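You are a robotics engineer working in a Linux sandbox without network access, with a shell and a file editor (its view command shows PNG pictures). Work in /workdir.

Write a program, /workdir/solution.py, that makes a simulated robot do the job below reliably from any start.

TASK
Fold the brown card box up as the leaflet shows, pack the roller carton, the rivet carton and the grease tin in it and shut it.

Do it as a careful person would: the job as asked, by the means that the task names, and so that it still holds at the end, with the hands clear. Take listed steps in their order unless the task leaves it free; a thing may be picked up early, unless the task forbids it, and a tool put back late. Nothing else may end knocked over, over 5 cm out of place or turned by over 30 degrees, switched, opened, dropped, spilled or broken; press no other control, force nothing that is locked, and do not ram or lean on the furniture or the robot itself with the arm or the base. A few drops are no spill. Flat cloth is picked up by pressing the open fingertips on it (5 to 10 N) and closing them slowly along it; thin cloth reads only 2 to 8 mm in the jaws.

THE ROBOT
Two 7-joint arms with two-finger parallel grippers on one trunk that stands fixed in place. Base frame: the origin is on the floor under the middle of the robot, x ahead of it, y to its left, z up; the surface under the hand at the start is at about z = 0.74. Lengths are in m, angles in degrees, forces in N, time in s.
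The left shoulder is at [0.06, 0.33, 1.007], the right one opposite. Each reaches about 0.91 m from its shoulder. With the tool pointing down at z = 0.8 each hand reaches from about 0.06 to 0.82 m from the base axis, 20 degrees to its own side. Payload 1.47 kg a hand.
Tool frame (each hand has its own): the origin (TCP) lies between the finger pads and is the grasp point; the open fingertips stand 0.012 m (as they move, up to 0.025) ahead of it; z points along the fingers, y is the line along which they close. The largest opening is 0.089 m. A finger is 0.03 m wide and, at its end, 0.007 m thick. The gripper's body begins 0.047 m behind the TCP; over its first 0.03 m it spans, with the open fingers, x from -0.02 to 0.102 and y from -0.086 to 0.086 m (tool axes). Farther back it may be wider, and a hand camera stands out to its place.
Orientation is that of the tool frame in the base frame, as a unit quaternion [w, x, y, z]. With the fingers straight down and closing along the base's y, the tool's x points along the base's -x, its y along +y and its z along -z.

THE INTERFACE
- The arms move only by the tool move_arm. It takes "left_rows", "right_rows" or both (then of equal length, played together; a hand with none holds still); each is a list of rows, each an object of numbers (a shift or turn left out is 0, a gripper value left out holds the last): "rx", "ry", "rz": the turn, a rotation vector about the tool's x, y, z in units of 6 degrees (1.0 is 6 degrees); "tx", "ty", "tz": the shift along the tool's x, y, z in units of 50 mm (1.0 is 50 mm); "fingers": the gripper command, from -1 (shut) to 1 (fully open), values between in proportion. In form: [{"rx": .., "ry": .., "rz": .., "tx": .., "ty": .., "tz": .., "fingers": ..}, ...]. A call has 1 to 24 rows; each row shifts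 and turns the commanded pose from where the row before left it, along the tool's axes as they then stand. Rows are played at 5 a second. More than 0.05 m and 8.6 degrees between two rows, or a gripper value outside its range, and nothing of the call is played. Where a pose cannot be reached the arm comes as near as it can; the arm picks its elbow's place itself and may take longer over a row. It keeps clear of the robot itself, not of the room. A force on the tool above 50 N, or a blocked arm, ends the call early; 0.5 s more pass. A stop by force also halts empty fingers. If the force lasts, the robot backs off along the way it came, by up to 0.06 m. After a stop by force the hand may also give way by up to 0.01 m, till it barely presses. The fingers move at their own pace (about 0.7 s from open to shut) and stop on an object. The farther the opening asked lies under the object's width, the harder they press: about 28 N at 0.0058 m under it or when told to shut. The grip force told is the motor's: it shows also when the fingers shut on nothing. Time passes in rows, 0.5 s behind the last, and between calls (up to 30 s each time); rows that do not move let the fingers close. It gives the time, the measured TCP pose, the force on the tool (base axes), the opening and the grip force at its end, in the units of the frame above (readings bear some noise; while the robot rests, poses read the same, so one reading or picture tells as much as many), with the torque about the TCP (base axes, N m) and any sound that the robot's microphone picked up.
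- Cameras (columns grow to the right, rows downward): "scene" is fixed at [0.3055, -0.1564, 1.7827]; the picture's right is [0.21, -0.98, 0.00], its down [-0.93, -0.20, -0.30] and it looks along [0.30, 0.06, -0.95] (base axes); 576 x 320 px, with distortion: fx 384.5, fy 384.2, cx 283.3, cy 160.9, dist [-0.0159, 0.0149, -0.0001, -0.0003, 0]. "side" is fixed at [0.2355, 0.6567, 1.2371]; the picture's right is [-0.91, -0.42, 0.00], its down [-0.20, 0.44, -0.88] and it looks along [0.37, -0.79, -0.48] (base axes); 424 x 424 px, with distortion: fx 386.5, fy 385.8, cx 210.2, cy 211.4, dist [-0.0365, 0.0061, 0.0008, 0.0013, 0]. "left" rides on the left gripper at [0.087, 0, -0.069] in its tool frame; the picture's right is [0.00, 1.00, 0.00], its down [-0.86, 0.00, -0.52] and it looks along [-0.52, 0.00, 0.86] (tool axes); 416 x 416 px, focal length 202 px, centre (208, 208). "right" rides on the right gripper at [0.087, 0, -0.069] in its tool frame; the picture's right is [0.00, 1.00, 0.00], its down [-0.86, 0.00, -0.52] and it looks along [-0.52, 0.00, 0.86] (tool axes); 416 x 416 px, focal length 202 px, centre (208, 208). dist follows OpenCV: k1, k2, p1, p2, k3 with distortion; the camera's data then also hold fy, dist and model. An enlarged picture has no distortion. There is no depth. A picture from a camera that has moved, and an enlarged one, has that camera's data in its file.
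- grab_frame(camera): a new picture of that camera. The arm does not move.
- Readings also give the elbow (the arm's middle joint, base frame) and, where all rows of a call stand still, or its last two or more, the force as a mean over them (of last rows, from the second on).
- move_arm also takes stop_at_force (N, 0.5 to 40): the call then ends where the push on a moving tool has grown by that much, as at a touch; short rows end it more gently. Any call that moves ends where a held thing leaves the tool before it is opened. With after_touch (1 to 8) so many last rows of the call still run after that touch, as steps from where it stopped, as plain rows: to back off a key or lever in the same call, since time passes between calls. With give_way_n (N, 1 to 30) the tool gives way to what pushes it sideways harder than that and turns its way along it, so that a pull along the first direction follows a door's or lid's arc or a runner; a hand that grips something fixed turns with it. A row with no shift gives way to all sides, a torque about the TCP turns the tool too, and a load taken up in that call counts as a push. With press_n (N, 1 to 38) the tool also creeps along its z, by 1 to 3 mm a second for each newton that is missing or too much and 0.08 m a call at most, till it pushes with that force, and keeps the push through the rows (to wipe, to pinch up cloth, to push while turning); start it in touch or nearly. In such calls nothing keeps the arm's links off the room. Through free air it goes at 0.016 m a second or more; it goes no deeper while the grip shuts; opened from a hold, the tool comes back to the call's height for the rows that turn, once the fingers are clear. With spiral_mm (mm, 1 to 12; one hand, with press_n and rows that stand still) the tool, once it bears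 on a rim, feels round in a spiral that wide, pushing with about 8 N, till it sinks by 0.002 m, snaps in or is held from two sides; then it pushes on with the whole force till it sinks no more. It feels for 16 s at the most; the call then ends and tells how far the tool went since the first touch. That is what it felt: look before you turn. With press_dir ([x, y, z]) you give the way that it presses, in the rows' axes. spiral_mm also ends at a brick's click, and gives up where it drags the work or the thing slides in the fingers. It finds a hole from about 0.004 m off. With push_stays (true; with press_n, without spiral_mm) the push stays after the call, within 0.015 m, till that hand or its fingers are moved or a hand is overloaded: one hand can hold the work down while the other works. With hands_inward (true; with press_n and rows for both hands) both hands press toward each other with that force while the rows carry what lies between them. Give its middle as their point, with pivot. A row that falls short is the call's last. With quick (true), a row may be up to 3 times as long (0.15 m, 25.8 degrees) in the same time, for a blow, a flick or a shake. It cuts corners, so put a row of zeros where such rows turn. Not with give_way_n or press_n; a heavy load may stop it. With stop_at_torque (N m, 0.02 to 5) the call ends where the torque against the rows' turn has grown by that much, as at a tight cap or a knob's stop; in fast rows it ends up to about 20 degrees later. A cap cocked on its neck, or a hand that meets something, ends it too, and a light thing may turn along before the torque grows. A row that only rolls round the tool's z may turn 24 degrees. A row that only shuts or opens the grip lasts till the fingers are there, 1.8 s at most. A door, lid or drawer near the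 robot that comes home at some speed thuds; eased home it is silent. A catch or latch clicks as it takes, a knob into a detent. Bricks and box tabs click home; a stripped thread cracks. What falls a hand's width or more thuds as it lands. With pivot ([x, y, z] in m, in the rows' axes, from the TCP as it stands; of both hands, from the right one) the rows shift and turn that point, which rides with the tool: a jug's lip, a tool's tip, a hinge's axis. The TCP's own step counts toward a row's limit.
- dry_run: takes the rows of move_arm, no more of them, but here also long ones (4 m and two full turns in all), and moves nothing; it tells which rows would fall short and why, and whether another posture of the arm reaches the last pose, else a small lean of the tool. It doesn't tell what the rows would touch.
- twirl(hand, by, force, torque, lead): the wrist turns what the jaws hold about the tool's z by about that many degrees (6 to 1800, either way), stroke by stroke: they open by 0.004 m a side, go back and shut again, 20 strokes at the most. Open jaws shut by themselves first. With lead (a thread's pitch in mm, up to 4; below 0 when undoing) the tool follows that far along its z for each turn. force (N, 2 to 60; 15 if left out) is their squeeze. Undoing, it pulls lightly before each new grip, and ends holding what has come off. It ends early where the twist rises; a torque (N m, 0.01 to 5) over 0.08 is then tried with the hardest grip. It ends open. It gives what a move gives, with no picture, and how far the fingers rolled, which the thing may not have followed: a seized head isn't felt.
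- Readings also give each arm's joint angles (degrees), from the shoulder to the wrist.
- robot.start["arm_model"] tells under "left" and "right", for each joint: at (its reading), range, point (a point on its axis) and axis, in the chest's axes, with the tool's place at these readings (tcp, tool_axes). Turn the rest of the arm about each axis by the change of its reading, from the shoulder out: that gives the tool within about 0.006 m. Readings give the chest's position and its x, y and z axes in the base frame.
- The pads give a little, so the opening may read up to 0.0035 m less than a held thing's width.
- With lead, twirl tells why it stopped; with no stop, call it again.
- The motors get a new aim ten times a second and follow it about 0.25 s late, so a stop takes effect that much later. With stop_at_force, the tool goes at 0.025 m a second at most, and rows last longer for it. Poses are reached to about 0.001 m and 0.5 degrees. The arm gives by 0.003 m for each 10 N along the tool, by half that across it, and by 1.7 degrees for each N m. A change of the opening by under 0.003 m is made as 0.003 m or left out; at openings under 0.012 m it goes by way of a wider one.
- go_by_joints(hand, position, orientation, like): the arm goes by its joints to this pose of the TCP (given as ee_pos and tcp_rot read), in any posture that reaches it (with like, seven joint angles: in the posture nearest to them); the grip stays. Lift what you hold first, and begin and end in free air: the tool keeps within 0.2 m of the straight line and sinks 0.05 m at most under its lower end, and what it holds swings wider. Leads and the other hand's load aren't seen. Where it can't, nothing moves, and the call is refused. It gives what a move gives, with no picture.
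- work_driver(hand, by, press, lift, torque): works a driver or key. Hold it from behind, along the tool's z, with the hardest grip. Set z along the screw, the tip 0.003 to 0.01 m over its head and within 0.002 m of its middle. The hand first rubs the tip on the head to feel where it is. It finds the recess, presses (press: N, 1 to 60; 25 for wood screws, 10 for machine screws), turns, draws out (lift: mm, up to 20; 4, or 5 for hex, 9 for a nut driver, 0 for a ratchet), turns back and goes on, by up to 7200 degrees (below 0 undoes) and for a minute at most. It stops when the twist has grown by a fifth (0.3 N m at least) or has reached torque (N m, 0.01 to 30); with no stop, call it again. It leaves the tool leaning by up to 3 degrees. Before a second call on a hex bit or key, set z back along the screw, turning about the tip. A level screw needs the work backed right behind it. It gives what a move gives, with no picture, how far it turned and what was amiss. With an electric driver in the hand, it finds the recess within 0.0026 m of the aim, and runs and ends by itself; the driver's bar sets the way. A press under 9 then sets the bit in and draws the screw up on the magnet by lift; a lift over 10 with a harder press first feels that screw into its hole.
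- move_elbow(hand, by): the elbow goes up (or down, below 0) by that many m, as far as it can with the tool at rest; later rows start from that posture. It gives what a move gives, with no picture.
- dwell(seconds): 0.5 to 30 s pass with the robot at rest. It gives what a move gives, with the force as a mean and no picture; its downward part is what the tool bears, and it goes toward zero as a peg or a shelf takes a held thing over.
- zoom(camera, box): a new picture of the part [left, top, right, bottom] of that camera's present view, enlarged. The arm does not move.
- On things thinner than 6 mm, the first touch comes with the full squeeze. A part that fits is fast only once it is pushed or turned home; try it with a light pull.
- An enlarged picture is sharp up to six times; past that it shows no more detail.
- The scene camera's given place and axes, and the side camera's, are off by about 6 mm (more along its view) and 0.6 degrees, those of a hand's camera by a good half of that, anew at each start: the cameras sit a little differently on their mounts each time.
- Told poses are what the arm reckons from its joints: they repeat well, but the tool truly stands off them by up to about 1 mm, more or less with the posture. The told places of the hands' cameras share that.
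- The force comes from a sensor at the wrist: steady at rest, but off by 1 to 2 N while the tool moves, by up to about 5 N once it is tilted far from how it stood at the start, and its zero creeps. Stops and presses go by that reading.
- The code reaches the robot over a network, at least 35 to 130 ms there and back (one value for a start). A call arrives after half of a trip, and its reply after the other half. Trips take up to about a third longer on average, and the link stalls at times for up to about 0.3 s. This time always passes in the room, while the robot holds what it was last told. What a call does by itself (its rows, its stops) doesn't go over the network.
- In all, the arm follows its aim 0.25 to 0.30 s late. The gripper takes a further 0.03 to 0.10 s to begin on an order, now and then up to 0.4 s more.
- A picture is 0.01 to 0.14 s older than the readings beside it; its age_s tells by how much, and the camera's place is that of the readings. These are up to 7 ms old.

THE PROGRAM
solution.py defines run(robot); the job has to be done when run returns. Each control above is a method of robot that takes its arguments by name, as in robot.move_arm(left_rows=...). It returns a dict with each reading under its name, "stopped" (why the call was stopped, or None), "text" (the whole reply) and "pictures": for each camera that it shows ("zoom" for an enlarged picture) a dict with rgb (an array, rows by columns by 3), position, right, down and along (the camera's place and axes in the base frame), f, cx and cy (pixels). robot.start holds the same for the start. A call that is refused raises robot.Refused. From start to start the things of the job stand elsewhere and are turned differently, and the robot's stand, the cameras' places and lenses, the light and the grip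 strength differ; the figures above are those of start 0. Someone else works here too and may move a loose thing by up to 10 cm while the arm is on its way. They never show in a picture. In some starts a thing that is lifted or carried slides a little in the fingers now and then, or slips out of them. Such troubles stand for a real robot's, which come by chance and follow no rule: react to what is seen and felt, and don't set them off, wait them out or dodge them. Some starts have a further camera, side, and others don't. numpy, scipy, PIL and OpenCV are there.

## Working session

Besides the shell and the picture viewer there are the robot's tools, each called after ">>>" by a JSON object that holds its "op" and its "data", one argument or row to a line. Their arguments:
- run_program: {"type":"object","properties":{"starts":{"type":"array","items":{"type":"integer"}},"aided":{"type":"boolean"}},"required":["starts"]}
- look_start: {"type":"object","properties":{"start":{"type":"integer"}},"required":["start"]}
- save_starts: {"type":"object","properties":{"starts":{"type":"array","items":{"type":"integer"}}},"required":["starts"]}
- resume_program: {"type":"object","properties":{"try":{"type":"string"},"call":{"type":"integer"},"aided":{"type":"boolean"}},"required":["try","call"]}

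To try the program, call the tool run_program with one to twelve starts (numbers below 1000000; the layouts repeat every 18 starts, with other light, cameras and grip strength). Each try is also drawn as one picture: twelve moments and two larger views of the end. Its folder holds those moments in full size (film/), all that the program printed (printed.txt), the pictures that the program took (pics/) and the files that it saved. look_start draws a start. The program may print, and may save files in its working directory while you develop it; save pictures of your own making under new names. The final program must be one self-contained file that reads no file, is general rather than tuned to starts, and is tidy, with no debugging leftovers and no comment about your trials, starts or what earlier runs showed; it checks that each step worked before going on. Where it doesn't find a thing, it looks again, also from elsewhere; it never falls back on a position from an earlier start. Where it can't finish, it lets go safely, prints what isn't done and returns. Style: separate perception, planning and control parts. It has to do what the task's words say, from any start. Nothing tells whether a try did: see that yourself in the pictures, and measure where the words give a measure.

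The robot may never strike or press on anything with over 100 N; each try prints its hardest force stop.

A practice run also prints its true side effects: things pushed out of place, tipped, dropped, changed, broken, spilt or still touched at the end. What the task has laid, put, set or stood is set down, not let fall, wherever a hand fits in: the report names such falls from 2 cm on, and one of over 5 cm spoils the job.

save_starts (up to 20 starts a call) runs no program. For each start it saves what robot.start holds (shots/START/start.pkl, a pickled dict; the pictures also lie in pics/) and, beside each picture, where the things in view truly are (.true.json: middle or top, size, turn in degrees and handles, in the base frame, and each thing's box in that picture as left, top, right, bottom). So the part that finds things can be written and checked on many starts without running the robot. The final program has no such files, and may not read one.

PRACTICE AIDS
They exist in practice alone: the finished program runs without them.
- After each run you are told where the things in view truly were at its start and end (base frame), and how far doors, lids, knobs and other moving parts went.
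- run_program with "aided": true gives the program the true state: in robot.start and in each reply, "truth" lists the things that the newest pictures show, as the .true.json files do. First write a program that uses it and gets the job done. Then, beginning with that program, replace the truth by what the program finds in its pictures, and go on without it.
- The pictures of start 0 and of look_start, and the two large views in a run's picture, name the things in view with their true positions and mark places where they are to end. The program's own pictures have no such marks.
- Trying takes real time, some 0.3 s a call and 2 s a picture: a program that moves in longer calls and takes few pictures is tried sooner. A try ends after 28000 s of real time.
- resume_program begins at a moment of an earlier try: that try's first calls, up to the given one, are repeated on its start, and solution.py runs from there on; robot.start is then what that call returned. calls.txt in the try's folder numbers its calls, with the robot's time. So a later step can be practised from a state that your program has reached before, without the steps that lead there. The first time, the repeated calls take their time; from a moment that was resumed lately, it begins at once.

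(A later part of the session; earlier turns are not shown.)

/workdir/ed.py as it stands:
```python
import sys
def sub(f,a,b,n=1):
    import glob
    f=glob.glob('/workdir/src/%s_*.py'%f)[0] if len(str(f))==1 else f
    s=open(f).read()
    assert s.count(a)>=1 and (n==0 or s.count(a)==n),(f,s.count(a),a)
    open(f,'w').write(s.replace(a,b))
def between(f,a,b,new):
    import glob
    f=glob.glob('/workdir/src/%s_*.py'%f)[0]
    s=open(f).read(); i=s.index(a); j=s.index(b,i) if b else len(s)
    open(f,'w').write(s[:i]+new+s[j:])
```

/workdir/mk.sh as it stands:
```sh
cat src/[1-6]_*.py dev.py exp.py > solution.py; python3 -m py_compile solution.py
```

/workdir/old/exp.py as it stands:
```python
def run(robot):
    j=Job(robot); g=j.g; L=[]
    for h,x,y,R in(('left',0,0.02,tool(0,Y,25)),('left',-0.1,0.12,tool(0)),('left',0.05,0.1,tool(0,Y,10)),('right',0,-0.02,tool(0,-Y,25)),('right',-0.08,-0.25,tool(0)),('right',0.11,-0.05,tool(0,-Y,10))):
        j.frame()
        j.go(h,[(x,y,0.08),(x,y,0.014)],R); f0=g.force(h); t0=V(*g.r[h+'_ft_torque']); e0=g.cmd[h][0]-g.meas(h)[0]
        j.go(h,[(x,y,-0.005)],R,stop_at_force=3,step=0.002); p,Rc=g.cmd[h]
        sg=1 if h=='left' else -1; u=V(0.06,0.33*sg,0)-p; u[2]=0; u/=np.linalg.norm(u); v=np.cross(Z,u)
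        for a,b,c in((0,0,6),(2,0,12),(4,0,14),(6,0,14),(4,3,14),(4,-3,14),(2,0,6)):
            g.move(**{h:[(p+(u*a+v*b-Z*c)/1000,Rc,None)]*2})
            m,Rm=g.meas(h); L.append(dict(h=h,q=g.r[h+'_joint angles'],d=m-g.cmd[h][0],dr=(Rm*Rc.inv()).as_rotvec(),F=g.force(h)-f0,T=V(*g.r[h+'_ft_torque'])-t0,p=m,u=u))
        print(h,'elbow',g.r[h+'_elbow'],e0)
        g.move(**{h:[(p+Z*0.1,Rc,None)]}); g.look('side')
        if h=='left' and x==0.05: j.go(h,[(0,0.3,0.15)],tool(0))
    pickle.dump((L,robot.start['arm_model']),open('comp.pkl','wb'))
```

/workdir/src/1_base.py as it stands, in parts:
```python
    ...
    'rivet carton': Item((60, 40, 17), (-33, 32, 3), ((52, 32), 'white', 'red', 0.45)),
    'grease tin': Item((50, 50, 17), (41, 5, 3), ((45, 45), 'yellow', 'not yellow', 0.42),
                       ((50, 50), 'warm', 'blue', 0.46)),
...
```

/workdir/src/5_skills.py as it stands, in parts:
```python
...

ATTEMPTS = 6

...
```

>>> {"op": "run_program", "data": {
  "starts": [206,207,208,209,210,211]
}}

```text
start 206: the program ran to its end; ended at 1006 s after 603 calls; force stops 0; side effects: none; picture: runs/060_start206/film.png
truly, at the start (base frame, m): brown card box middle [0.499, 0.029, 0.741], turned 164.0 degrees; roller carton middle [0.412, 0.326, 0.75], turned -139.0 degrees; brown card box inside top [0.499, 0.027, 0.743], turned 164.0 degrees; rivet carton middle [0.61, 0.319, 0.748], turned 41.0 degrees; grease tin middle [0.568, -0.367, 0.748], turned -119.0 degrees; brown card box right front ear middle [0.422, 0.172, 0.741], turned to -0.0 degrees (shut 90.0, open 0.0); brown card box inner wall middle [0.547, 0.199, 0.741], turned to -0.0 degrees (shut 90.0, open 0.0); brown card box wall top middle [0.539,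 0.171, 0.741], turned to -0.0 degrees (shut 90.0, open 0.0); brown card box front wall middle [0.531, 0.142, 0.741], turned to -0.0 degrees (shut 90.0, open 0.0); brown card box back wall middle [0.467, -0.085, 0.741], turned to -0.0 degrees (shut 90.0, open 0.0); brown card box lid middle [0.436, -0.194, 0.741], turned to 0.0 degrees (shut 90.0, open 0.0); brown card box right back ear middle [0.358, -0.054, 0.741], turned to 0.0 degrees (shut 90.0, open 0.0); brown card box right lid wing middle [0.336, -0.169, 0.741], turned to 0.0 degrees (shut 90.0, open 0.0); brown card box left back ear middle [0.576, -0.115, 0.741], turned to 0.0 degrees (shut 90.0, open 0.0); brown card box right side middle [0.39, 0.059, 0.741], turned to 0.0 degrees (shut 90.0, open 0.0); brown card box left lid wing middle [0.534, -0.225, 0.741], turned to 0.0 degrees (shut 90.0, open 0.0)
truly, at the end (base frame, m): brown card box middle [0.49, 0.058, 0.741], turned -179.0 degrees; roller carton middle [0.467, 0.019, 0.753], turned -179.0 degrees; brown card box inside top [0.49, 0.056, 0.743], turned -179.0 degrees; rivet carton middle [0.455, 0.089, 0.751], turned 2.0 degrees; grease tin middle [0.531, 0.075, 0.751], turned -118.0 degrees; brown card box wall top middle [0.488, 0.146, 0.795], turned to 85.4 degrees (shut 90.0, open 0.0); brown card box lid flap middle [0.488, 0.138, 0.773], turned to 87.6 degrees (shut 90.0, open 0.0); brown card box front wall middle [0.488, 0.149, 0.768], turned to 89.5 degrees (shut 90.0, open 0.0); brown card box inner wall middle [0.488, 0.142, 0.769], turned to 93.9 degrees (shut 90.0, open 0.0); brown card box lid middle [0.49, 0.051, 0.795], turned to 92.1 degrees (shut 90.0, open 0.0); brown card box left front ear middle [0.545, 0.147, 0.768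], turned to 89.6 degrees (shut 90.0, open 0.0); brown card box right front ear middle [0.43, 0.145, 0.768], turned to 89.6 degrees (shut 90.0, open 0.0); brown card box left lid wing middle [0.569, 0.056, 0.774], turned to 97.2 degrees (shut 90.0, open 0.0); brown card box right lid wing middle [0.41, 0.052, 0.774], turned to 95.5 degrees (shut 90.0, open 0.0); brown card box left side middle [0.576, 0.06, 0.768], turned to 89.9 degrees (shut 90.0, open 0.0); brown card box back wall middle [0.492, -0.035, 0.768], turned to 87.6 degrees (shut 90.0, open 0.0)
truly, parts that move: brown card box right front ear turns from 90 (shut) to 0 (open) degrees: -0 at the start, -28 to 153.8 on the way, 89.6 at the end; brown card box inner wall turns from 90 (shut) to 0 (open) degrees: -0 at the start, -1.1 to 107.5 on the way, 93.9 at the end; brown card box wall top turns from 90 (shut) to 0 (open) degrees: -0 at the start, -0 to 154 on the way, 85.4 at the end; brown card box front wall turns from 90 (shut) to 0 (open) degrees: -0 at the start, -0.1 to 90 on the way, 89.5 at the end; brown card box back wall turns from 90 (shut) to 0 (open) degrees: -0 at the start, -0.2 to 87.6 on the way, 87.6 at the end; brown card box lid turns from 90 (shut) to 0 (open) degrees: 0 at the start, -0.7 to 92.1 on the way, 92.1 at the end; brown card box right back ear turns from 90 (shut) to 0 (open) degrees: 0 at the start, -27.9 to 153.6 on the way, 89.6 at the end; brown card box right lid wing turns from 90 (shut) to 0 (open) degrees: 0 at the start, 0 to 159.5 on the way, 95.5 at the end
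The box is folded, packed and shut.

start 207: the program ran to its end; ended at 985 s after 560 calls; force stops 0; side effects: none; picture: runs/060_start207/film.png
truly, at the start (base frame, m): brown card box middle [0.555, -0.036, 0.741], turned -173.0 degrees; roller carton middle [0.453, 0.207, 0.75], turned 165.0 degrees; brown card box inside top [0.555, -0.038, 0.743], turned -173.0 degrees; rivet carton middle [0.666, 0.211, 0.748], turned 99.0 degrees; grease tin middle [0.504, -0.498, 0.748], turned 68.0 degrees; brown card box right front ear middle [0.428, 0.066, 0.741], turned to -0.0 degrees (shut 90.0, open 0.0); brown card box inner wall middle [0.533, 0.14, 0.741], turned to -0.0 degrees (shut 90.0, open 0.0); brown card box wall top middle [0.536, 0.111, 0.741], turned to -0.0 degrees (shut 90.0, open 0.0); brown card box front wall middle [0.54, 0.081, 0.741], turned to -0.0 degrees (shut 90.0, open 0.0); brown card box right lid wing middle [0.483, -0.282, 0.741], turned to 0.0 degrees (shut 90.0, open 0.0); brown card box right back ear middle [0.458, -0.167, 0.741], turned to 0.0 degrees (shut 90.0, open 0.0); brown card box right side middle [0.443, -0.05, 0.741], turned to 0.0 degrees (shut 90.0, open 0.0); brown card box lid middle [0.584, -0.265, 0.741], turned to 0.0 degrees (shut 90.0, open 0.0); brown card box left front ear middle [0.652, 0.095, 0.741], turned to -0.0 degrees (shut 90.0, open 0.0); brown card box back wall middle [0.57, -0.153, 0.741], turned to -0.0 degrees (shut 90.0, open 0.0); brown card box lid flap middle [0.598, -0.373, 0.741], turned to 0.0 degrees (shut 90.0, open 0.0)
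truly, at the end (base frame, m): brown card box middle [0.49, -0.043, 0.741], turned 179.0 degrees; roller carton middle [0.464, -0.08, 0.753], turned 179.0 degrees; brown card box inside top [0.49, -0.045, 0.743], turned 179.0 degrees; rivet carton middle [0.458, -0.01, 0.751], turned 179.0 degrees; grease tin middle [0.527, -0.037, 0.751], turned 68.0 degrees; brown card box wall top middle [0.491, 0.045, 0.795], turned to 85.0 degrees (shut 90.0, open 0.0); brown card box lid flap middle [0.491, 0.037, 0.774], turned to 87.8 degrees (shut 90.0, open 0.0); brown card box front wall middle [0.491, 0.049, 0.768], turned to 89.5 degrees (shut 90.0, open 0.0); brown card box inner wall middle [0.491, 0.042, 0.769], turned to 94.2 degrees (shut 90.0, open 0.0); brown card box lid middle [0.49, -0.05, 0.795], turned to 91.9 degrees (shut 90.0, open 0.0); brown card box right front ear middle [0.434, 0.046, 0.768], turned to 89.6 degrees (shut 90.0, open 0.0); brown card box left front ear middle [0.548, 0.044, 0.767], turned to 89.6 degrees (shut 90.0, open 0.0); brown card box right lid wing middle [0.41, -0.046, 0.775], turned to 96.9 degrees (shut 90.0, open 0.0); brown card box left lid wing middle [0.568, -0.048, 0.775], turned to 99.6 degrees (shut 90.0, open 0.0); brown card box back wall middle [0.489, -0.136, 0.768], turned to 87.6 degrees (shut 90.0, open 0.0); brown card box right side middle [0.403, -0.042, 0.768], turned to 89.9 degrees (shut 90.0, open 0.0)
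truly, parts that move: brown card box right front ear turns from 90 (shut) to 0 (open) degrees: -0 at the start, -39.1 to 153.8 on the way, 89.6 at the end; brown card box inner wall turns from 90 (shut) to 0 (open) degrees: -0 at the start, -1.1 to 105.8 on the way, 94.2 at the end; brown card box wall top turns from 90 (shut) to 0 (open) degrees: -0 at the start, -0 to 152.7 on the way, 85 at the end; brown card box front wall turns from 90 (shut) to 0 (open) degrees: -0 at the start, -0.1 to 90 on the way, 89.5 at the end; brown card box right lid wing turns from 90 (shut) to 0 (open) degrees: 0 at the start, -0.2 to 161.8 on the way, 96.9 at the end; brown card box right back ear turns from 90 (shut) to 0 (open) degrees: 0 at the start, -39.1 to 155 on the way, 90.6 at the end; brown card box right side turns from 90 (shut) to 0 (open) degrees: 0 at the start, -0.1 to 149.5 on the way, 89.9 at the end; brown card box lid turns from 90 (shut) to 0 (open) degrees: 0 at the start, -0.8 to 92 on the way, 91.9 at the end
The box is folded, packed and shut.

start 208: the program ran to its end; ended at 1212 s after 699 calls; force stops 0; side effects: none; picture: runs/060_start208/film.png
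truly, at the start (base frame, m): brown card box middle [0.452, -0.034, 0.741], turned 164.0 degrees; roller carton middle [0.384, 0.213, 0.75], turned -84.0 degrees; brown card box inside top [0.452, -0.036, 0.743], turned 164.0 degrees; rivet carton middle [0.545, 0.234, 0.748], turned 106.0 degrees; grease tin middle [0.493, -0.431, 0.748], turned -161.0 degrees; brown card box inner wall middle [0.501, 0.136, 0.741], turned to -0.0 degrees (shut 90.0, open 0.0); brown card box wall top middle [0.493, 0.108, 0.741], turned to -0.0 degrees (shut 90.0, open 0.0); brown card box right front ear middle [0.376, 0.11, 0.741], turned to -0.0 degrees (shut 90.0, open 0.0); brown card box front wall middle [0.485, 0.079, 0.741], turned to -0.0 degrees (shut 90.0, open 0.0); brown card box right side middle [0.344, -0.003, 0.741], turned to -0.0 degrees (shut 90.0, open 0.0); brown card box left front ear middle [0.593, 0.048, 0.741], turned to -0.0 degrees (shut 90.0, open 0.0); brown card box lid middle [0.389, -0.257, 0.741], turned to -0.0 degrees (shut 90.0, open 0.0); brown card box back wall middle [0.42, -0.148, 0.741], turned to -0.0 degrees (shut 90.0, open 0.0); brown card box left side middle [0.561, -0.066, 0.741], turned to -0.0 degrees (shut 90.0, open 0.0); brown card box left lid wing middle [0.487, -0.288, 0.741], turned to 0.0 degrees (shut 90.0, open 0.0); brown card box left back ear middle [0.529, -0.179, 0.741], turned to 0.0 degrees (shut 90.0, open 0.0)
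truly, at the end (base frame, m): brown card box middle [0.489, -0.023, 0.741], turned 180.0 degrees; roller carton middle [0.464, -0.062, 0.753], turned 0.0 degrees; brown card box inside top [0.489, -0.025, 0.743], turned 180.0 degrees; rivet carton middle [0.455, 0.008, 0.751], turned 180.0 degrees; grease tin middle [0.528, -0.008, 0.751], turned 138.0 degrees; brown card box wall top middle [0.49, 0.065, 0.795], turned to 84.8 degrees (shut 90.0, open 0.0); brown card box lid flap middle [0.49, 0.057, 0.771], turned to 87.0 degrees (shut 90.0, open 0.0); brown card box front wall middle [0.49, 0.068, 0.768], turned to 89.5 degrees (shut 90.0, open 0.0); brown card box inner wall middle [0.49, 0.061, 0.769], turned to 94.4 degrees (shut 90.0, open 0.0); brown card box lid middle [0.489, -0.03, 0.794], turned to 92.8 degrees (shut 90.0, open 0.0); brown card box right front ear middle [0.433, 0.065, 0.768], turned to 89.6 degrees (shut 90.0, open 0.0); brown card box left front ear middle [0.547, 0.065, 0.768], turned to 89.6 degrees (shut 90.0, open 0.0); brown card box left lid wing middle [0.568, -0.027, 0.773], turned to 98.5 degrees (shut 90.0, open 0.0); brown card box right lid wing middle [0.41, -0.027, 0.773], turned to 96.2 degrees (shut 90.0, open 0.0); brown card box back wall middle [0.489, -0.116, 0.768], turned to 87.7 degrees (shut 90.0, open 0.0); brown card box right side middle [0.403, -0.023, 0.768], turned to 89.8 degrees (shut 90.0, open 0.0)
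truly, parts that move: brown card box inner wall turns from 90 (shut) to 0 (open) degrees: -0 at the start, -1 to 109 on the way, 94.4 at the end; brown card box wall top turns from 90 (shut) to 0 (open) degrees: -0 at the start, -0 to 153.3 on the way, 84.8 at the end; brown card box right front ear turns from 90 (shut) to 0 (open) degrees: -0 at the start, -38.2 to 153.1 on the way, 89.6 at the end; brown card box front wall turns from 90 (shut) to 0 (open) degrees: -0 at the start, -0 to 89.9 on the way, 89.5 at the end; brown card box right side turns from 90 (shut) to 0 (open) degrees: -0 at the start, -0.1 to 149.2 on the way, 89.8 at the end; brown card box left front ear turns from 90 (shut) to 0 (open) degrees: -0 at the start, -54.7 to 151.5 on the way, 89.6 at the end; brown card box lid turns from 90 (shut) to 0 (open) degrees: -0 at the start, -0.7 to 92.8 on the way, 92.8 at the end; brown card box back wall turns from 90 (shut) to 0 (open) degrees: -0 at the start, -0.2 to 87.7 on the way, 87.7 at the end
pack the roller carton: it slipped out of the fingers
pack the rivet carton: it slipped out of the fingers
The box is folded, packed and shut.

start 209: the program ran to its end; ended at 1199 s after 667 calls; force stops 0; side effects: none; picture: runs/060_start209/film.png
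truly, at the start (base frame, m): brown card box middle [0.639, -0.128, 0.741], turned -177.0 degrees; roller carton middle [0.747, 0.167, 0.75], turned -139.0 degrees; brown card box inside top [0.639, -0.13, 0.743], turned -177.0 degrees; rivet carton middle [0.563, 0.147, 0.748], turned -126.0 degrees; grease tin middle [0.581, -0.56, 0.748], turned 15.0 degrees; brown card box right lid wing middle [0.547, -0.367, 0.741], turned to 0.0 degrees (shut 90.0, open 0.0); brown card box right back ear middle [0.531, -0.251, 0.741], turned to 0.0 degrees (shut 90.0, open 0.0); brown card box lid middle [0.65, -0.359, 0.741], turned to 0.0 degrees (shut 90.0, open 0.0); brown card box back wall middle [0.644, -0.246, 0.741], turned to -0.0 degrees (shut 90.0, open 0.0); brown card box lid flap middle [0.655, -0.467, 0.741], turned to 0.0 degrees (shut 90.0, open 0.0); brown card box right side middle [0.526, -0.133, 0.741], turned to 0.0 degrees (shut 90.0, open 0.0); brown card box left lid wing middle [0.752, -0.358, 0.741], turned to 0.0 degrees (shut 90.0, open 0.0); brown card box right front ear middle [0.52, -0.016, 0.741], turned to -0.0 degrees (shut 90.0, open 0.0); brown card box left back ear middle [0.757, -0.24, 0.741], turned to 0.0 degrees (shut 90.0, open 0.0); brown card box inner wall middle [0.63, 0.049, 0.741], turned to -0.0 degrees (shut 90.0, open 0.0); brown card box wall top middle [0.632, 0.02, 0.741], turned to -0.0 degrees (shut 90.0, open 0.0)
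truly, at the end (base frame, m): brown card box middle [0.591, -0.01, 0.741], turned -178.0 degrees; roller carton middle [0.568, -0.05, 0.753], turned -178.0 degrees; brown card box inside top [0.591, -0.012, 0.743], turned -178.0 degrees; rivet carton middle [0.557, 0.021, 0.751], turned -178.0 degrees; grease tin middle [0.63, 0.005, 0.751], turned 31.0 degrees; brown card box wall top middle [0.588, 0.078, 0.795], turned to 86.3 degrees (shut 90.0, open 0.0); brown card box lid flap middle [0.588, 0.07, 0.773], turned to 87.6 degrees (shut 90.0, open 0.0); brown card box front wall middle [0.588, 0.082, 0.768], turned to 89.5 degrees (shut 90.0, open 0.0); brown card box inner wall middle [0.588, 0.075, 0.769], turned to 93.0 degrees (shut 90.0, open 0.0); brown card box lid middle [0.591, -0.017, 0.795], turned to 92.1 degrees (shut 90.0, open 0.0); brown card box left front ear middle [0.645, 0.08, 0.768], turned to 89.6 degrees (shut 90.0, open 0.0); brown card box right front ear middle [0.531, 0.077, 0.768], turned to 89.6 degrees (shut 90.0, open 0.0); brown card box left lid wing middle [0.67, -0.011, 0.774], turned to 97.8 degrees (shut 90.0, open 0.0); brown card box right lid wing middle [0.511, -0.016, 0.774], turned to 96.3 degrees (shut 90.0, open 0.0); brown card box left side middle [0.677, -0.007, 0.768], turned to 89.5 degrees (shut 90.0, open 0.0); brown card box back wall middle [0.593, -0.103, 0.768], turned to 87.6 degrees (shut 90.0, open 0.0)
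truly, parts that move: brown card box right lid wing turns from 90 (shut) to 0 (open) degrees: 0 at the start, -4.9 to 160.8 on the way, 96.3 at the end; brown card box right back ear turns from 90 (shut) to 0 (open) degrees: 0 at the start, -38.4 to 152.2 on the way, 88.9 at the end; brown card box lid turns from 90 (shut) to 0 (open) degrees: 0 at the start, -0.8 to 92.2 on the way, 92.1 at the end; brown card box back wall turns from 90 (shut) to 0 (open) degrees: -0 at the start, -0.3 to 90.5 on the way, 87.6 at the end; brown card box lid flap turns from 90 (shut) to 0 (open) degrees: 0 at the start, 0 to 130.8 on the way, 87.6 at the end; brown card box right side turns from 90 (shut) to 0 (open) degrees: 0 at the start, -3.2 to 149.3 on the way, 89.9 at the end; brown card box left lid wing turns from 90 (shut) to 0 (open) degrees: 0 at the start, 0 to 163.4 on the way, 97.8 at the end; brown card box right front ear turns from 90 (shut) to 0 (open) degrees: -0 at the start, -38.5 to 152.1 on the way, 89.6 at the end
pack the grease tin: the grip on the grease tin missed
pack the grease tin: the grease tin has been moved
pack the grease tin: it slipped out of the fingers
The box is folded, packed and shut.

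start 210: the program ran to its end; ended at 1059 s after 613 calls; force stops 0; side effects: none; picture: runs/060_start210/film.png
truly, at the start (base frame, m): brown card box middle [0.614, -0.085, 0.741], turned 179.0 degrees; roller carton middle [0.6, 0.165, 0.75], turned -119.0 degrees; brown card box inside top [0.614, -0.087, 0.743], turned 179.0 degrees; rivet carton middle [0.769, 0.136, 0.748], turned 139.0 degrees; grease tin middle [0.505, -0.524, 0.748], turned -43.0 degrees; brown card box right back ear middle [0.499, -0.2, 0.741], turned to 0.0 degrees (shut 90.0, open 0.0); brown card box right front ear middle [0.504, 0.035, 0.741], turned to -0.0 degrees (shut 90.0, open 0.0); brown card box right lid wing middle [0.506, -0.318, 0.741], turned to 0.0 degrees (shut 90.0, open 0.0); brown card box right side middle [0.501, -0.083, 0.741], turned to 0.0 degrees (shut 90.0, open 0.0); brown card box inner wall middle [0.618, 0.092, 0.741], turned to -0.0 degrees (shut 90.0, open 0.0); brown card box back wall middle [0.612, -0.203, 0.741], turned to -0.0 degrees (shut 90.0, open 0.0); brown card box wall top middle [0.618, 0.063, 0.741], turned to -0.0 degrees (shut 90.0, open 0.0); brown card box front wall middle [0.617, 0.033, 0.741], turned to -0.0 degrees (shut 90.0, open 0.0); brown card box lid middle [0.609, -0.316, 0.741], turned to 0.0 degrees (shut 90.0, open 0.0); brown card box lid flap middle [0.607, -0.425, 0.741], turned to 0.0 degrees (shut 90.0, open 0.0); brown card box left back ear middle [0.725, -0.205, 0.741], turned to 0.0 degrees (shut 90.0, open 0.0)
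truly, at the end (base frame, m): brown card box middle [0.584, 0.058, 0.741], turned -180.0 degrees; roller carton middle [0.559, 0.02, 0.753], turned -180.0 degrees; brown card box inside top [0.584, 0.057, 0.743], turned -180.0 degrees; rivet carton middle [0.551, 0.089, 0.751], turned -180.0 degrees; grease tin middle [0.628, 0.063, 0.751], turned -45.0 degrees; brown card box wall top middle [0.584, 0.147, 0.795], turned to 84.2 degrees (shut 90.0, open 0.0); brown card box lid flap middle [0.584, 0.139, 0.771], turned to 87.1 degrees (shut 90.0, open 0.0); brown card box front wall middle [0.584, 0.15, 0.768], turned to 89.5 degrees (shut 90.0, open 0.0); brown card box inner wall middle [0.584, 0.143, 0.769], turned to 95.0 degrees (shut 90.0, open 0.0); brown card box lid middle [0.584, 0.051, 0.794], turned to 92.7 degrees (shut 90.0, open 0.0); brown card box right front ear middle [0.527, 0.147, 0.768], turned to 89.6 degrees (shut 90.0, open 0.0); brown card box left front ear middle [0.641, 0.147, 0.767], turned to 89.6 degrees (shut 90.0, open 0.0); leaflet middle [0.833, -0.149, 0.887], turned -91.0 degrees; brown card box left lid wing middle [0.663, 0.055, 0.773], turned to 99.1 degrees (shut 90.0, open 0.0); brown card box right lid wing middle [0.505, 0.054, 0.773], turned to 96.1 degrees (shut 90.0, open 0.0); brown card box back wall middle [0.585, -0.034, 0.768], turned to 87.7 degrees (shut 90.0, open 0.0)
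truly, parts that move: brown card box right back ear turns from 90 (shut) to 0 (open) degrees: 0 at the start, -30.2 to 154.2 on the way, 90.3 at the end; brown card box right front ear turns from 90 (shut) to 0 (open) degrees: -0 at the start, -30.3 to 150.3 on the way, 89.6 at the end; brown card box right lid wing turns from 90 (shut) to 0 (open) degrees: 0 at the start, 0 to 160.5 on the way, 96.1 at the end; brown card box right side turns from 90 (shut) to 0 (open) degrees: 0 at the start, -0.2 to 147.4 on the way, 89.7 at the end; brown card box inner wall turns from 90 (shut) to 0 (open) degrees: -0 at the start, -0.8 to 105.3 on the way, 95 at the end; brown card box back wall turns from 90 (shut) to 0 (open) degrees: -0 at the start, -0.3 to 87.7 on the way, 87.7 at the end; brown card box wall top turns from 90 (shut) to 0 (open) degrees: -0 at the start, -0 to 151.9 on the way, 84.2 at the end; brown card box front wall turns from 90 (shut) to 0 (open) degrees: -0 at the start, -0.1 to 89.8 on the way, 89.5 at the end
pack the grease tin: the grip on the grease tin missed
pack the grease tin: the grease tin has been moved
The box is folded, packed and shut.

start 211: the program ran to its end; ended at 1140 s after 648 calls; force stops 0; side effects: none; picture: runs/060_start211/film.png
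truly, at the start (base frame, m): brown card box middle [0.482, -0.108, 0.741], turned 175.0 degrees; roller carton middle [0.381, 0.12, 0.75], turned -74.0 degrees; brown card box inside top [0.481, -0.11, 0.743], turned 175.0 degrees; rivet carton middle [0.635, 0.121, 0.748], turned 140.0 degrees; grease tin middle [0.401, -0.562, 0.748], turned 168.0 degrees; brown card box right front ear middle [0.38, 0.019, 0.741], turned to -0.0 degrees (shut 90.0, open 0.0); brown card box inner wall middle [0.498, 0.069, 0.741], turned to -0.0 degrees (shut 90.0, open 0.0); brown card box back wall middle [0.471, -0.226, 0.741], turned to -0.0 degrees (shut 90.0, open 0.0); brown card box wall top middle [0.495, 0.039, 0.741], turned to -0.0 degrees (shut 90.0, open 0.0); brown card box front wall middle [0.492, 0.009, 0.741], turned to -0.0 degrees (shut 90.0, open 0.0); brown card box right back ear middle [0.358, -0.215, 0.741], turned to 0.0 degrees (shut 90.0, open 0.0); brown card box lid middle [0.461, -0.339, 0.741], turned to 0.0 degrees (shut 90.0, open 0.0); brown card box right lid wing middle [0.358, -0.333, 0.741], turned to 0.0 degrees (shut 90.0, open 0.0); brown card box right side middle [0.369, -0.098, 0.741], turned to 0.0 degrees (shut 90.0, open 0.0); brown card box left back ear middle [0.584, -0.236, 0.741], turned to 0.0 degrees (shut 90.0, open 0.0); brown card box left lid wing middle [0.563, -0.351, 0.741], turned to 0.0 degrees (shut 90.0, open 0.0)
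truly, at the end (base frame, m): brown card box middle [0.493, -0.014, 0.741], turned -179.0 degrees; roller carton middle [0.468, -0.053, 0.753], turned 1.0 degrees; brown card box inside top [0.493, -0.016, 0.743], turned -179.0 degrees; rivet carton middle [0.457, 0.018, 0.751], turned -179.0 degrees; grease tin middle [0.532, 0.002, 0.751], turned 170.0 degrees; brown card box wall top middle [0.491, 0.074, 0.795], turned to 82.9 degrees (shut 90.0, open 0.0); brown card box lid flap middle [0.491, 0.066, 0.773], turned to 87.4 degrees (shut 90.0, open 0.0); brown card box front wall middle [0.491, 0.078, 0.768], turned to 89.5 degrees (shut 90.0, open 0.0); brown card box inner wall middle [0.491, 0.07, 0.769], turned to 96.2 degrees (shut 90.0, open 0.0); brown card box lid middle [0.493, -0.021, 0.795], turned to 92.3 degrees (shut 90.0, open 0.0); brown card box left front ear middle [0.548, 0.075, 0.768], turned to 89.6 degrees (shut 90.0, open 0.0); brown card box right front ear middle [0.434, 0.073, 0.768], turned to 89.6 degrees (shut 90.0, open 0.0); brown card box left lid wing middle [0.572, -0.016, 0.774], turned to 97.2 degrees (shut 90.0, open 0.0); brown card box right lid wing middle [0.413, -0.02, 0.774], turned to 95.3 degrees (shut 90.0, open 0.0); leaflet middle [0.734, -0.175, 0.887], turned -90.0 degrees; brown card box left side middle [0.58, -0.012, 0.768], turned to 89.5 degrees (shut 90.0, open 0.0)
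truly, parts that move: brown card box right front ear turns from 90 (shut) to 0 (open) degrees: -0 at the start, -41.2 to 153.7 on the way, 89.6 at the end; brown card box inner wall turns from 90 (shut) to 0 (open) degrees: -0 at the start, -0 to 106.6 on the way, 96.2 at the end; brown card box back wall turns from 90 (shut) to 0 (open) degrees: -0 at the start, -0.2 to 90.5 on the way, 90.5 at the end; brown card box wall top turns from 90 (shut) to 0 (open) degrees: -0 at the start, -0 to 149.1 on the way, 82.9 at the end; brown card box front wall turns from 90 (shut) to 0 (open) degrees: -0 at the start, -0.1 to 90 on the way, 89.5 at the end; brown card box right back ear turns from 90 (shut) to 0 (open) degrees: 0 at the start, -41.1 to 153.6 on the way, 89.6 at the end; brown card box lid turns from 90 (shut) to 0 (open) degrees: 0 at the start, -0.9 to 92.3 on the way, 92.3 at the end; brown card box right lid wing turns from 90 (shut) to 0 (open) degrees: 0 at the start, 0 to 159.2 on the way, 95.3 at the end
pack the roller carton: it slipped out of the fingers
pack the roller carton: it slipped out of the fingers
The box is folded, packed and shut.
```

```bash
cd /workdir && for n in 208 209 210 211; do echo "--- $n"; grep -E "pack the|grip [lr] |^grip|down [lr]|TROUBLE|FALLEN|>> .*stopped|stroked|aside" runs/060_start$n/log.txt | awk '/pack the/{f=1} f' | sed -E 's/ T *$//; s/  +/ /g' | cut -c1-110 | head -32; done; grep -h "lid183" runs/060*/log.txt | cut -c50-130
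```

```text
--- 208
845.3 ==== pack the roller carton
grip roller carton left [ 0. 50. 33.5]
858.8 grip l [-16.1 259.5 3.5] F[0.2 0.7 0. ] w49.9
 >> 862.6 stopped in row 17 (left hand): the held thing left the tool; the commanded pose is now the measured 
TROUBLE it slipped out of the fingers
871.8 ==== pack the roller carton
897.8 FALLEN 62 roller carton [ -2. 141.4 10.1] tilt 0
grip roller carton left [ 2. 50. 2.3]
944.3 grip l [ -4.4 161.1 3.7] F[-0.4 -0.2 0.3] w49.9
954.9 down l [-24.6 -37.9 6.8] F[-0.1 -0.1 0. ] w49.9
964.2 ==== pack the rivet carton
grip rivet carton left [-74. 40. 41.2]
978.6 grip l [ 54.6 257.1 3.3] F[-0.3 0.1 -0.1] w40.0
 >> 981.0 stopped in row 9 (left hand): the held thing left the tool; the commanded pose is now the measured o
TROUBLE it slipped out of the fingers
989.4 ==== pack the rivet carton
1016.6 FALLEN 70 rivet carton [ 52. 253.9 9. ] tilt 1
grip rivet carton left [-70. 40. 36.2]
1032.5 grip l [ 52.7 252.2 4.3] F[-0. 0.6 -0.3] w40.0
1043.7 down l [-33. 31.8 7.8] F[-0.2 0.5 0.1] w40.0
1051.5 ==== pack the grease tin
grip grease tin right [60. 50. 16.4]
1066.8 grip r [ 5.9 -407.2 3.5] F[ 0. -0.1 0.1] w49.6
1081.2 down r [40.2 15.1 6.9] F[0.2 0. 0.5] w49.6
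1114.9 grip r [ 0. -322. 19.2] F[-0.7 -1. 2.3] w2.9
--- 209
828.0 ==== pack the roller carton
grip roller carton left [42. 50. 13.3]
868.6 grip l [162.4 171.1 7.1] F[-0.2 -0.1 0.2] w49.9
882.1 down l [-24.4 -38.2 10. ] F[-0.1 -0.1 -0.2] w49.9
891.6 ==== pack the rivet carton
grip rivet carton left [ 2. 40. 57.6]
905.0 grip l [ 75.6 221.9 4.2] F[ 0.2 0.4 -0.1] w40.0
916.1 down l [-32.6 31.5 7.3] F[0.2 0.4 0.1] w40.0
924.4 ==== pack the grease tin
grip grease tin right [ 0. 50. 66.]
939.4 grip r [ -25.2 -550.8 2.2] F[ 0.2 -0. 0.2] w0.0
TROUBLE the grip on the grease tin missed
949.7 ==== pack the grease tin
grip grease tin right [ 0. 50. 65.]
TROUBLE the grease tin has been moved
969.6 ==== pack the grease tin
grip grease tin right [ 0. 50. 79.]
986.0 grip r [ -76.1 -534.9 3.9] F[ 0.2 -0.3 -0.1] w49.6
 >> 989.5 stopped in row 16 (right hand): the held thing left the tool; the commanded pose is now the measured
TROUBLE it slipped out of the fingers
998.1 ==== pack the grease tin
1028.8 FALLEN 66 grease tin [ -67.2 -423.2 9.1] tilt 1
grip grease tin right [ 0. 50. 20.2]
1048.1 grip r [ -66.1 -422.9 4.3] F[-0.2 -0.3 0.4] w49.6
1063.1 down r [40.4 14.6 7.3] F[ 0.1 -0.2 0.6] w49.6
1097.5 grip r [ 0.4 -320.6 19.6] F[0.1 2.4 0.9] w2.9
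--- 210
793.6 ==== pack the roller carton
grip roller carton left [ 0. 50. 14.1]
806.4 grip l [129.2 153.5 4.4] F[-0.1 -0.1 0.1] w50.0
818.7 down l [-25.5 -37.6 7.5] F[ 0.4 -0.5 -0.6] w50.0
828.4 ==== pack the rivet carton
grip rivet carton left [-42. 40. 14.]
842.2 grip l [184.6 75.2 8.1] F[-0.3 0.3 0.7] w40.0
854.5 down l [-33.8 30.7 11.9] F[0.2 0.1 0.5] w40.0
861.9 ==== pack the grease tin
grip grease tin right [ 0. 50. 104.]
876.1 grip r [ -81.9 -582. 1.5] F[-0.2 0. 0.2] w0.0
TROUBLE the grip on the grease tin missed
884.9 ==== pack the grease tin
grip grease tin right [ 0. 50. 103.]
TROUBLE the grease tin has been moved
901.7 ==== pack the grease tin
grip grease tin right [ 0. 50. 98.]
915.6 grip r [ -28.8 -521.5 3.4] F[ 0.1 -0. 0.1] w49.2
931.2 down r [44.5 4.6 6.5] F[0.2 0.1 0.3] w49.2
964.8 grip r [ -0. -320.5 20.2] F[-0.2 1.5 0.8] w3.0
--- 211
805.0 ==== pack the roller carton
grip roller carton left [ 0. 50. 12.4]
819.5 grip l [176.3 215.6 4.1] F[ 0.1 -0.1 0.6] w50.0
 >> 823.1 stopped in row 16 (left hand): the held thing left the tool; the commanded pose is now the measured 
TROUBLE it slipped out of the fingers
832.1 ==== pack the roller carton
858.0 FALLEN 57 roller carton [ 68.8 195.3 10.2] tilt 0
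grip roller carton left [ 4. 50. 23.3]
874.5 grip l [ 70.1 194.1 4.5] F[ 0.1 -0.2 0. ] w50.0
 >> 876.0 stopped in row 5 (left hand): the held thing left the tool; the commanded pose is now the measured o
TROUBLE it slipped out of the fingers
883.0 ==== pack the roller carton
908.7 FALLEN 59 roller carton [ 68.5 194.8 10.1] tilt 0
grip roller carton left [ 6. 50. 20.8]
924.8 grip l [ 69.5 193.1 3.8] F[-0. -0.2 0.1] w50.0
937.1 down l [-24.5 -38.2 6.7] F[ 0.2 -0.2 -0.4] w50.0
944.7 ==== pack the rivet carton
grip rivet carton left [-40. 40. 2.8]
958.9 grip l [146.8 131.7 6.6] F[-0.4 0.1 0.1] w40.1
970.9 down l [-34.1 31.8 9.3] F[-0.4 0. 0. ] w40.1
978.6 ==== pack the grease tin
grip grease tin right [ 0. 50. 64.]
993.5 grip r [-102.3 -544.2 4.4] F[-0.6 0.3 2.7] w49.6
1010.3 down r [40.9 15.4 7.2] F[0.2 0.3 0.6] w49.6
1044.6 grip r [ 0.1 -321.2 19.5] F[-1.1 -1.3 2.8] w3.2
.6] w0.0 r [-0.3 33.3 54.4] F[-0.7 -1.1  4.1] w0.0 T 
.3] w0.0 r [-0.7 33.7 55.9] F[-1.1 -0.4  4.1] w0.0 T 
0.3] w0.0 r [-0.5 33.8 55.1] F[-1.6 -1.2  5. ] w0.0 T 
0.2] w0.0 r [ 0.  32.1 54.9] F[-0.8 -0.4  2.8] w0.0 T 
0. ] w0.0 r [ 0.3 32.8 55.2] F[-0.5 -0.5  3.2] w0.0 T 
0.1] w0.0 r [ 0.9 33.8 54.5] F[-1.  -0.3  3.2] w0.0 T 
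```

View /workdir/runs/060_start209/film.png

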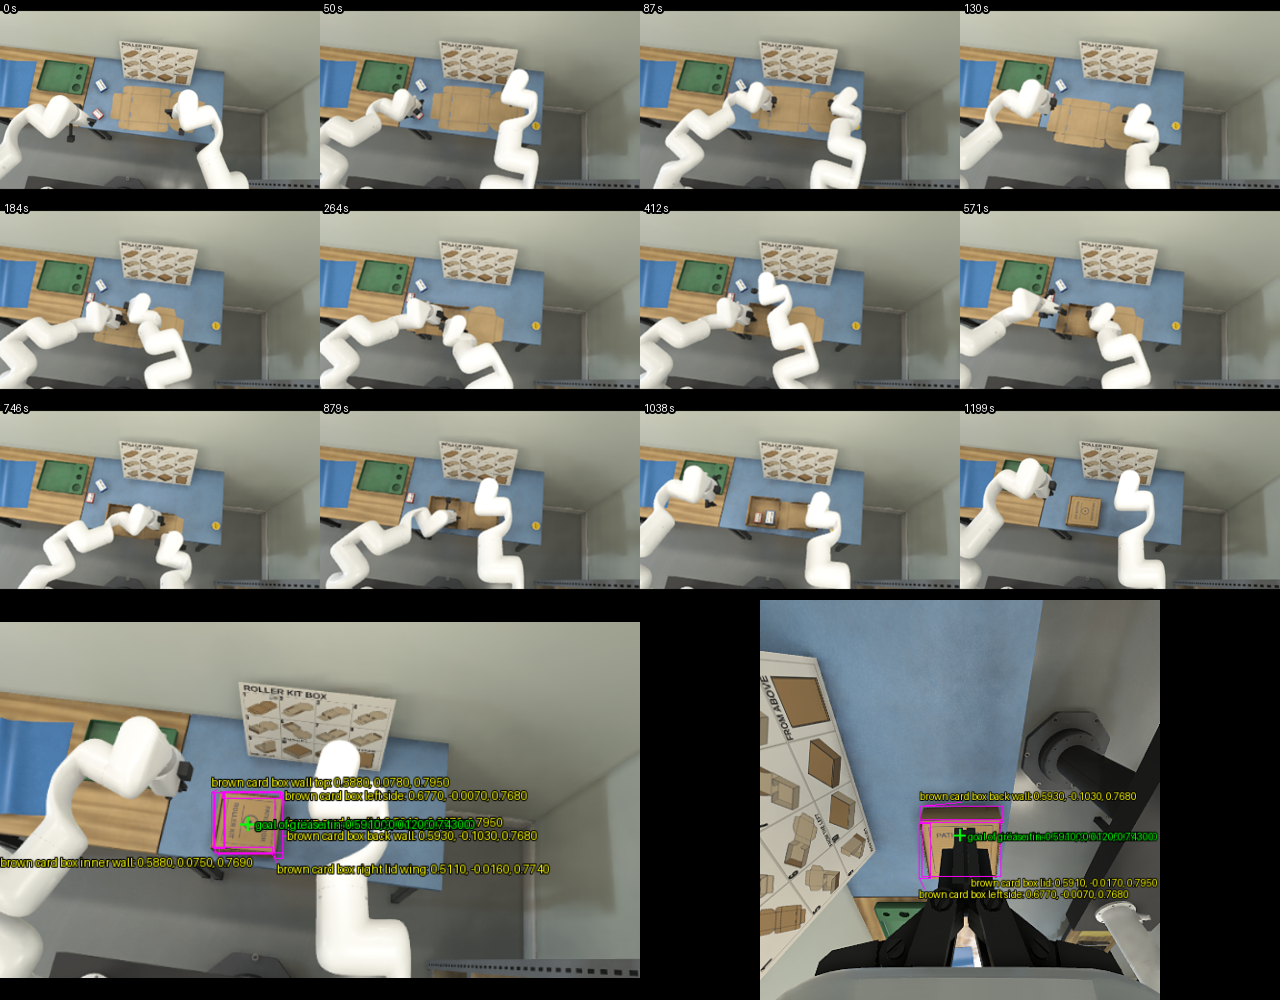

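```bash
cd /workdir && python3 - <<'E'
from ed import *
sub(1,"(41, 5, 3)","(41, 15, 3)")
sub(5,"ATTEMPTS = 6","ATTEMPTS = 8")
E
sh mk.sh
```

```text
(no output)
```

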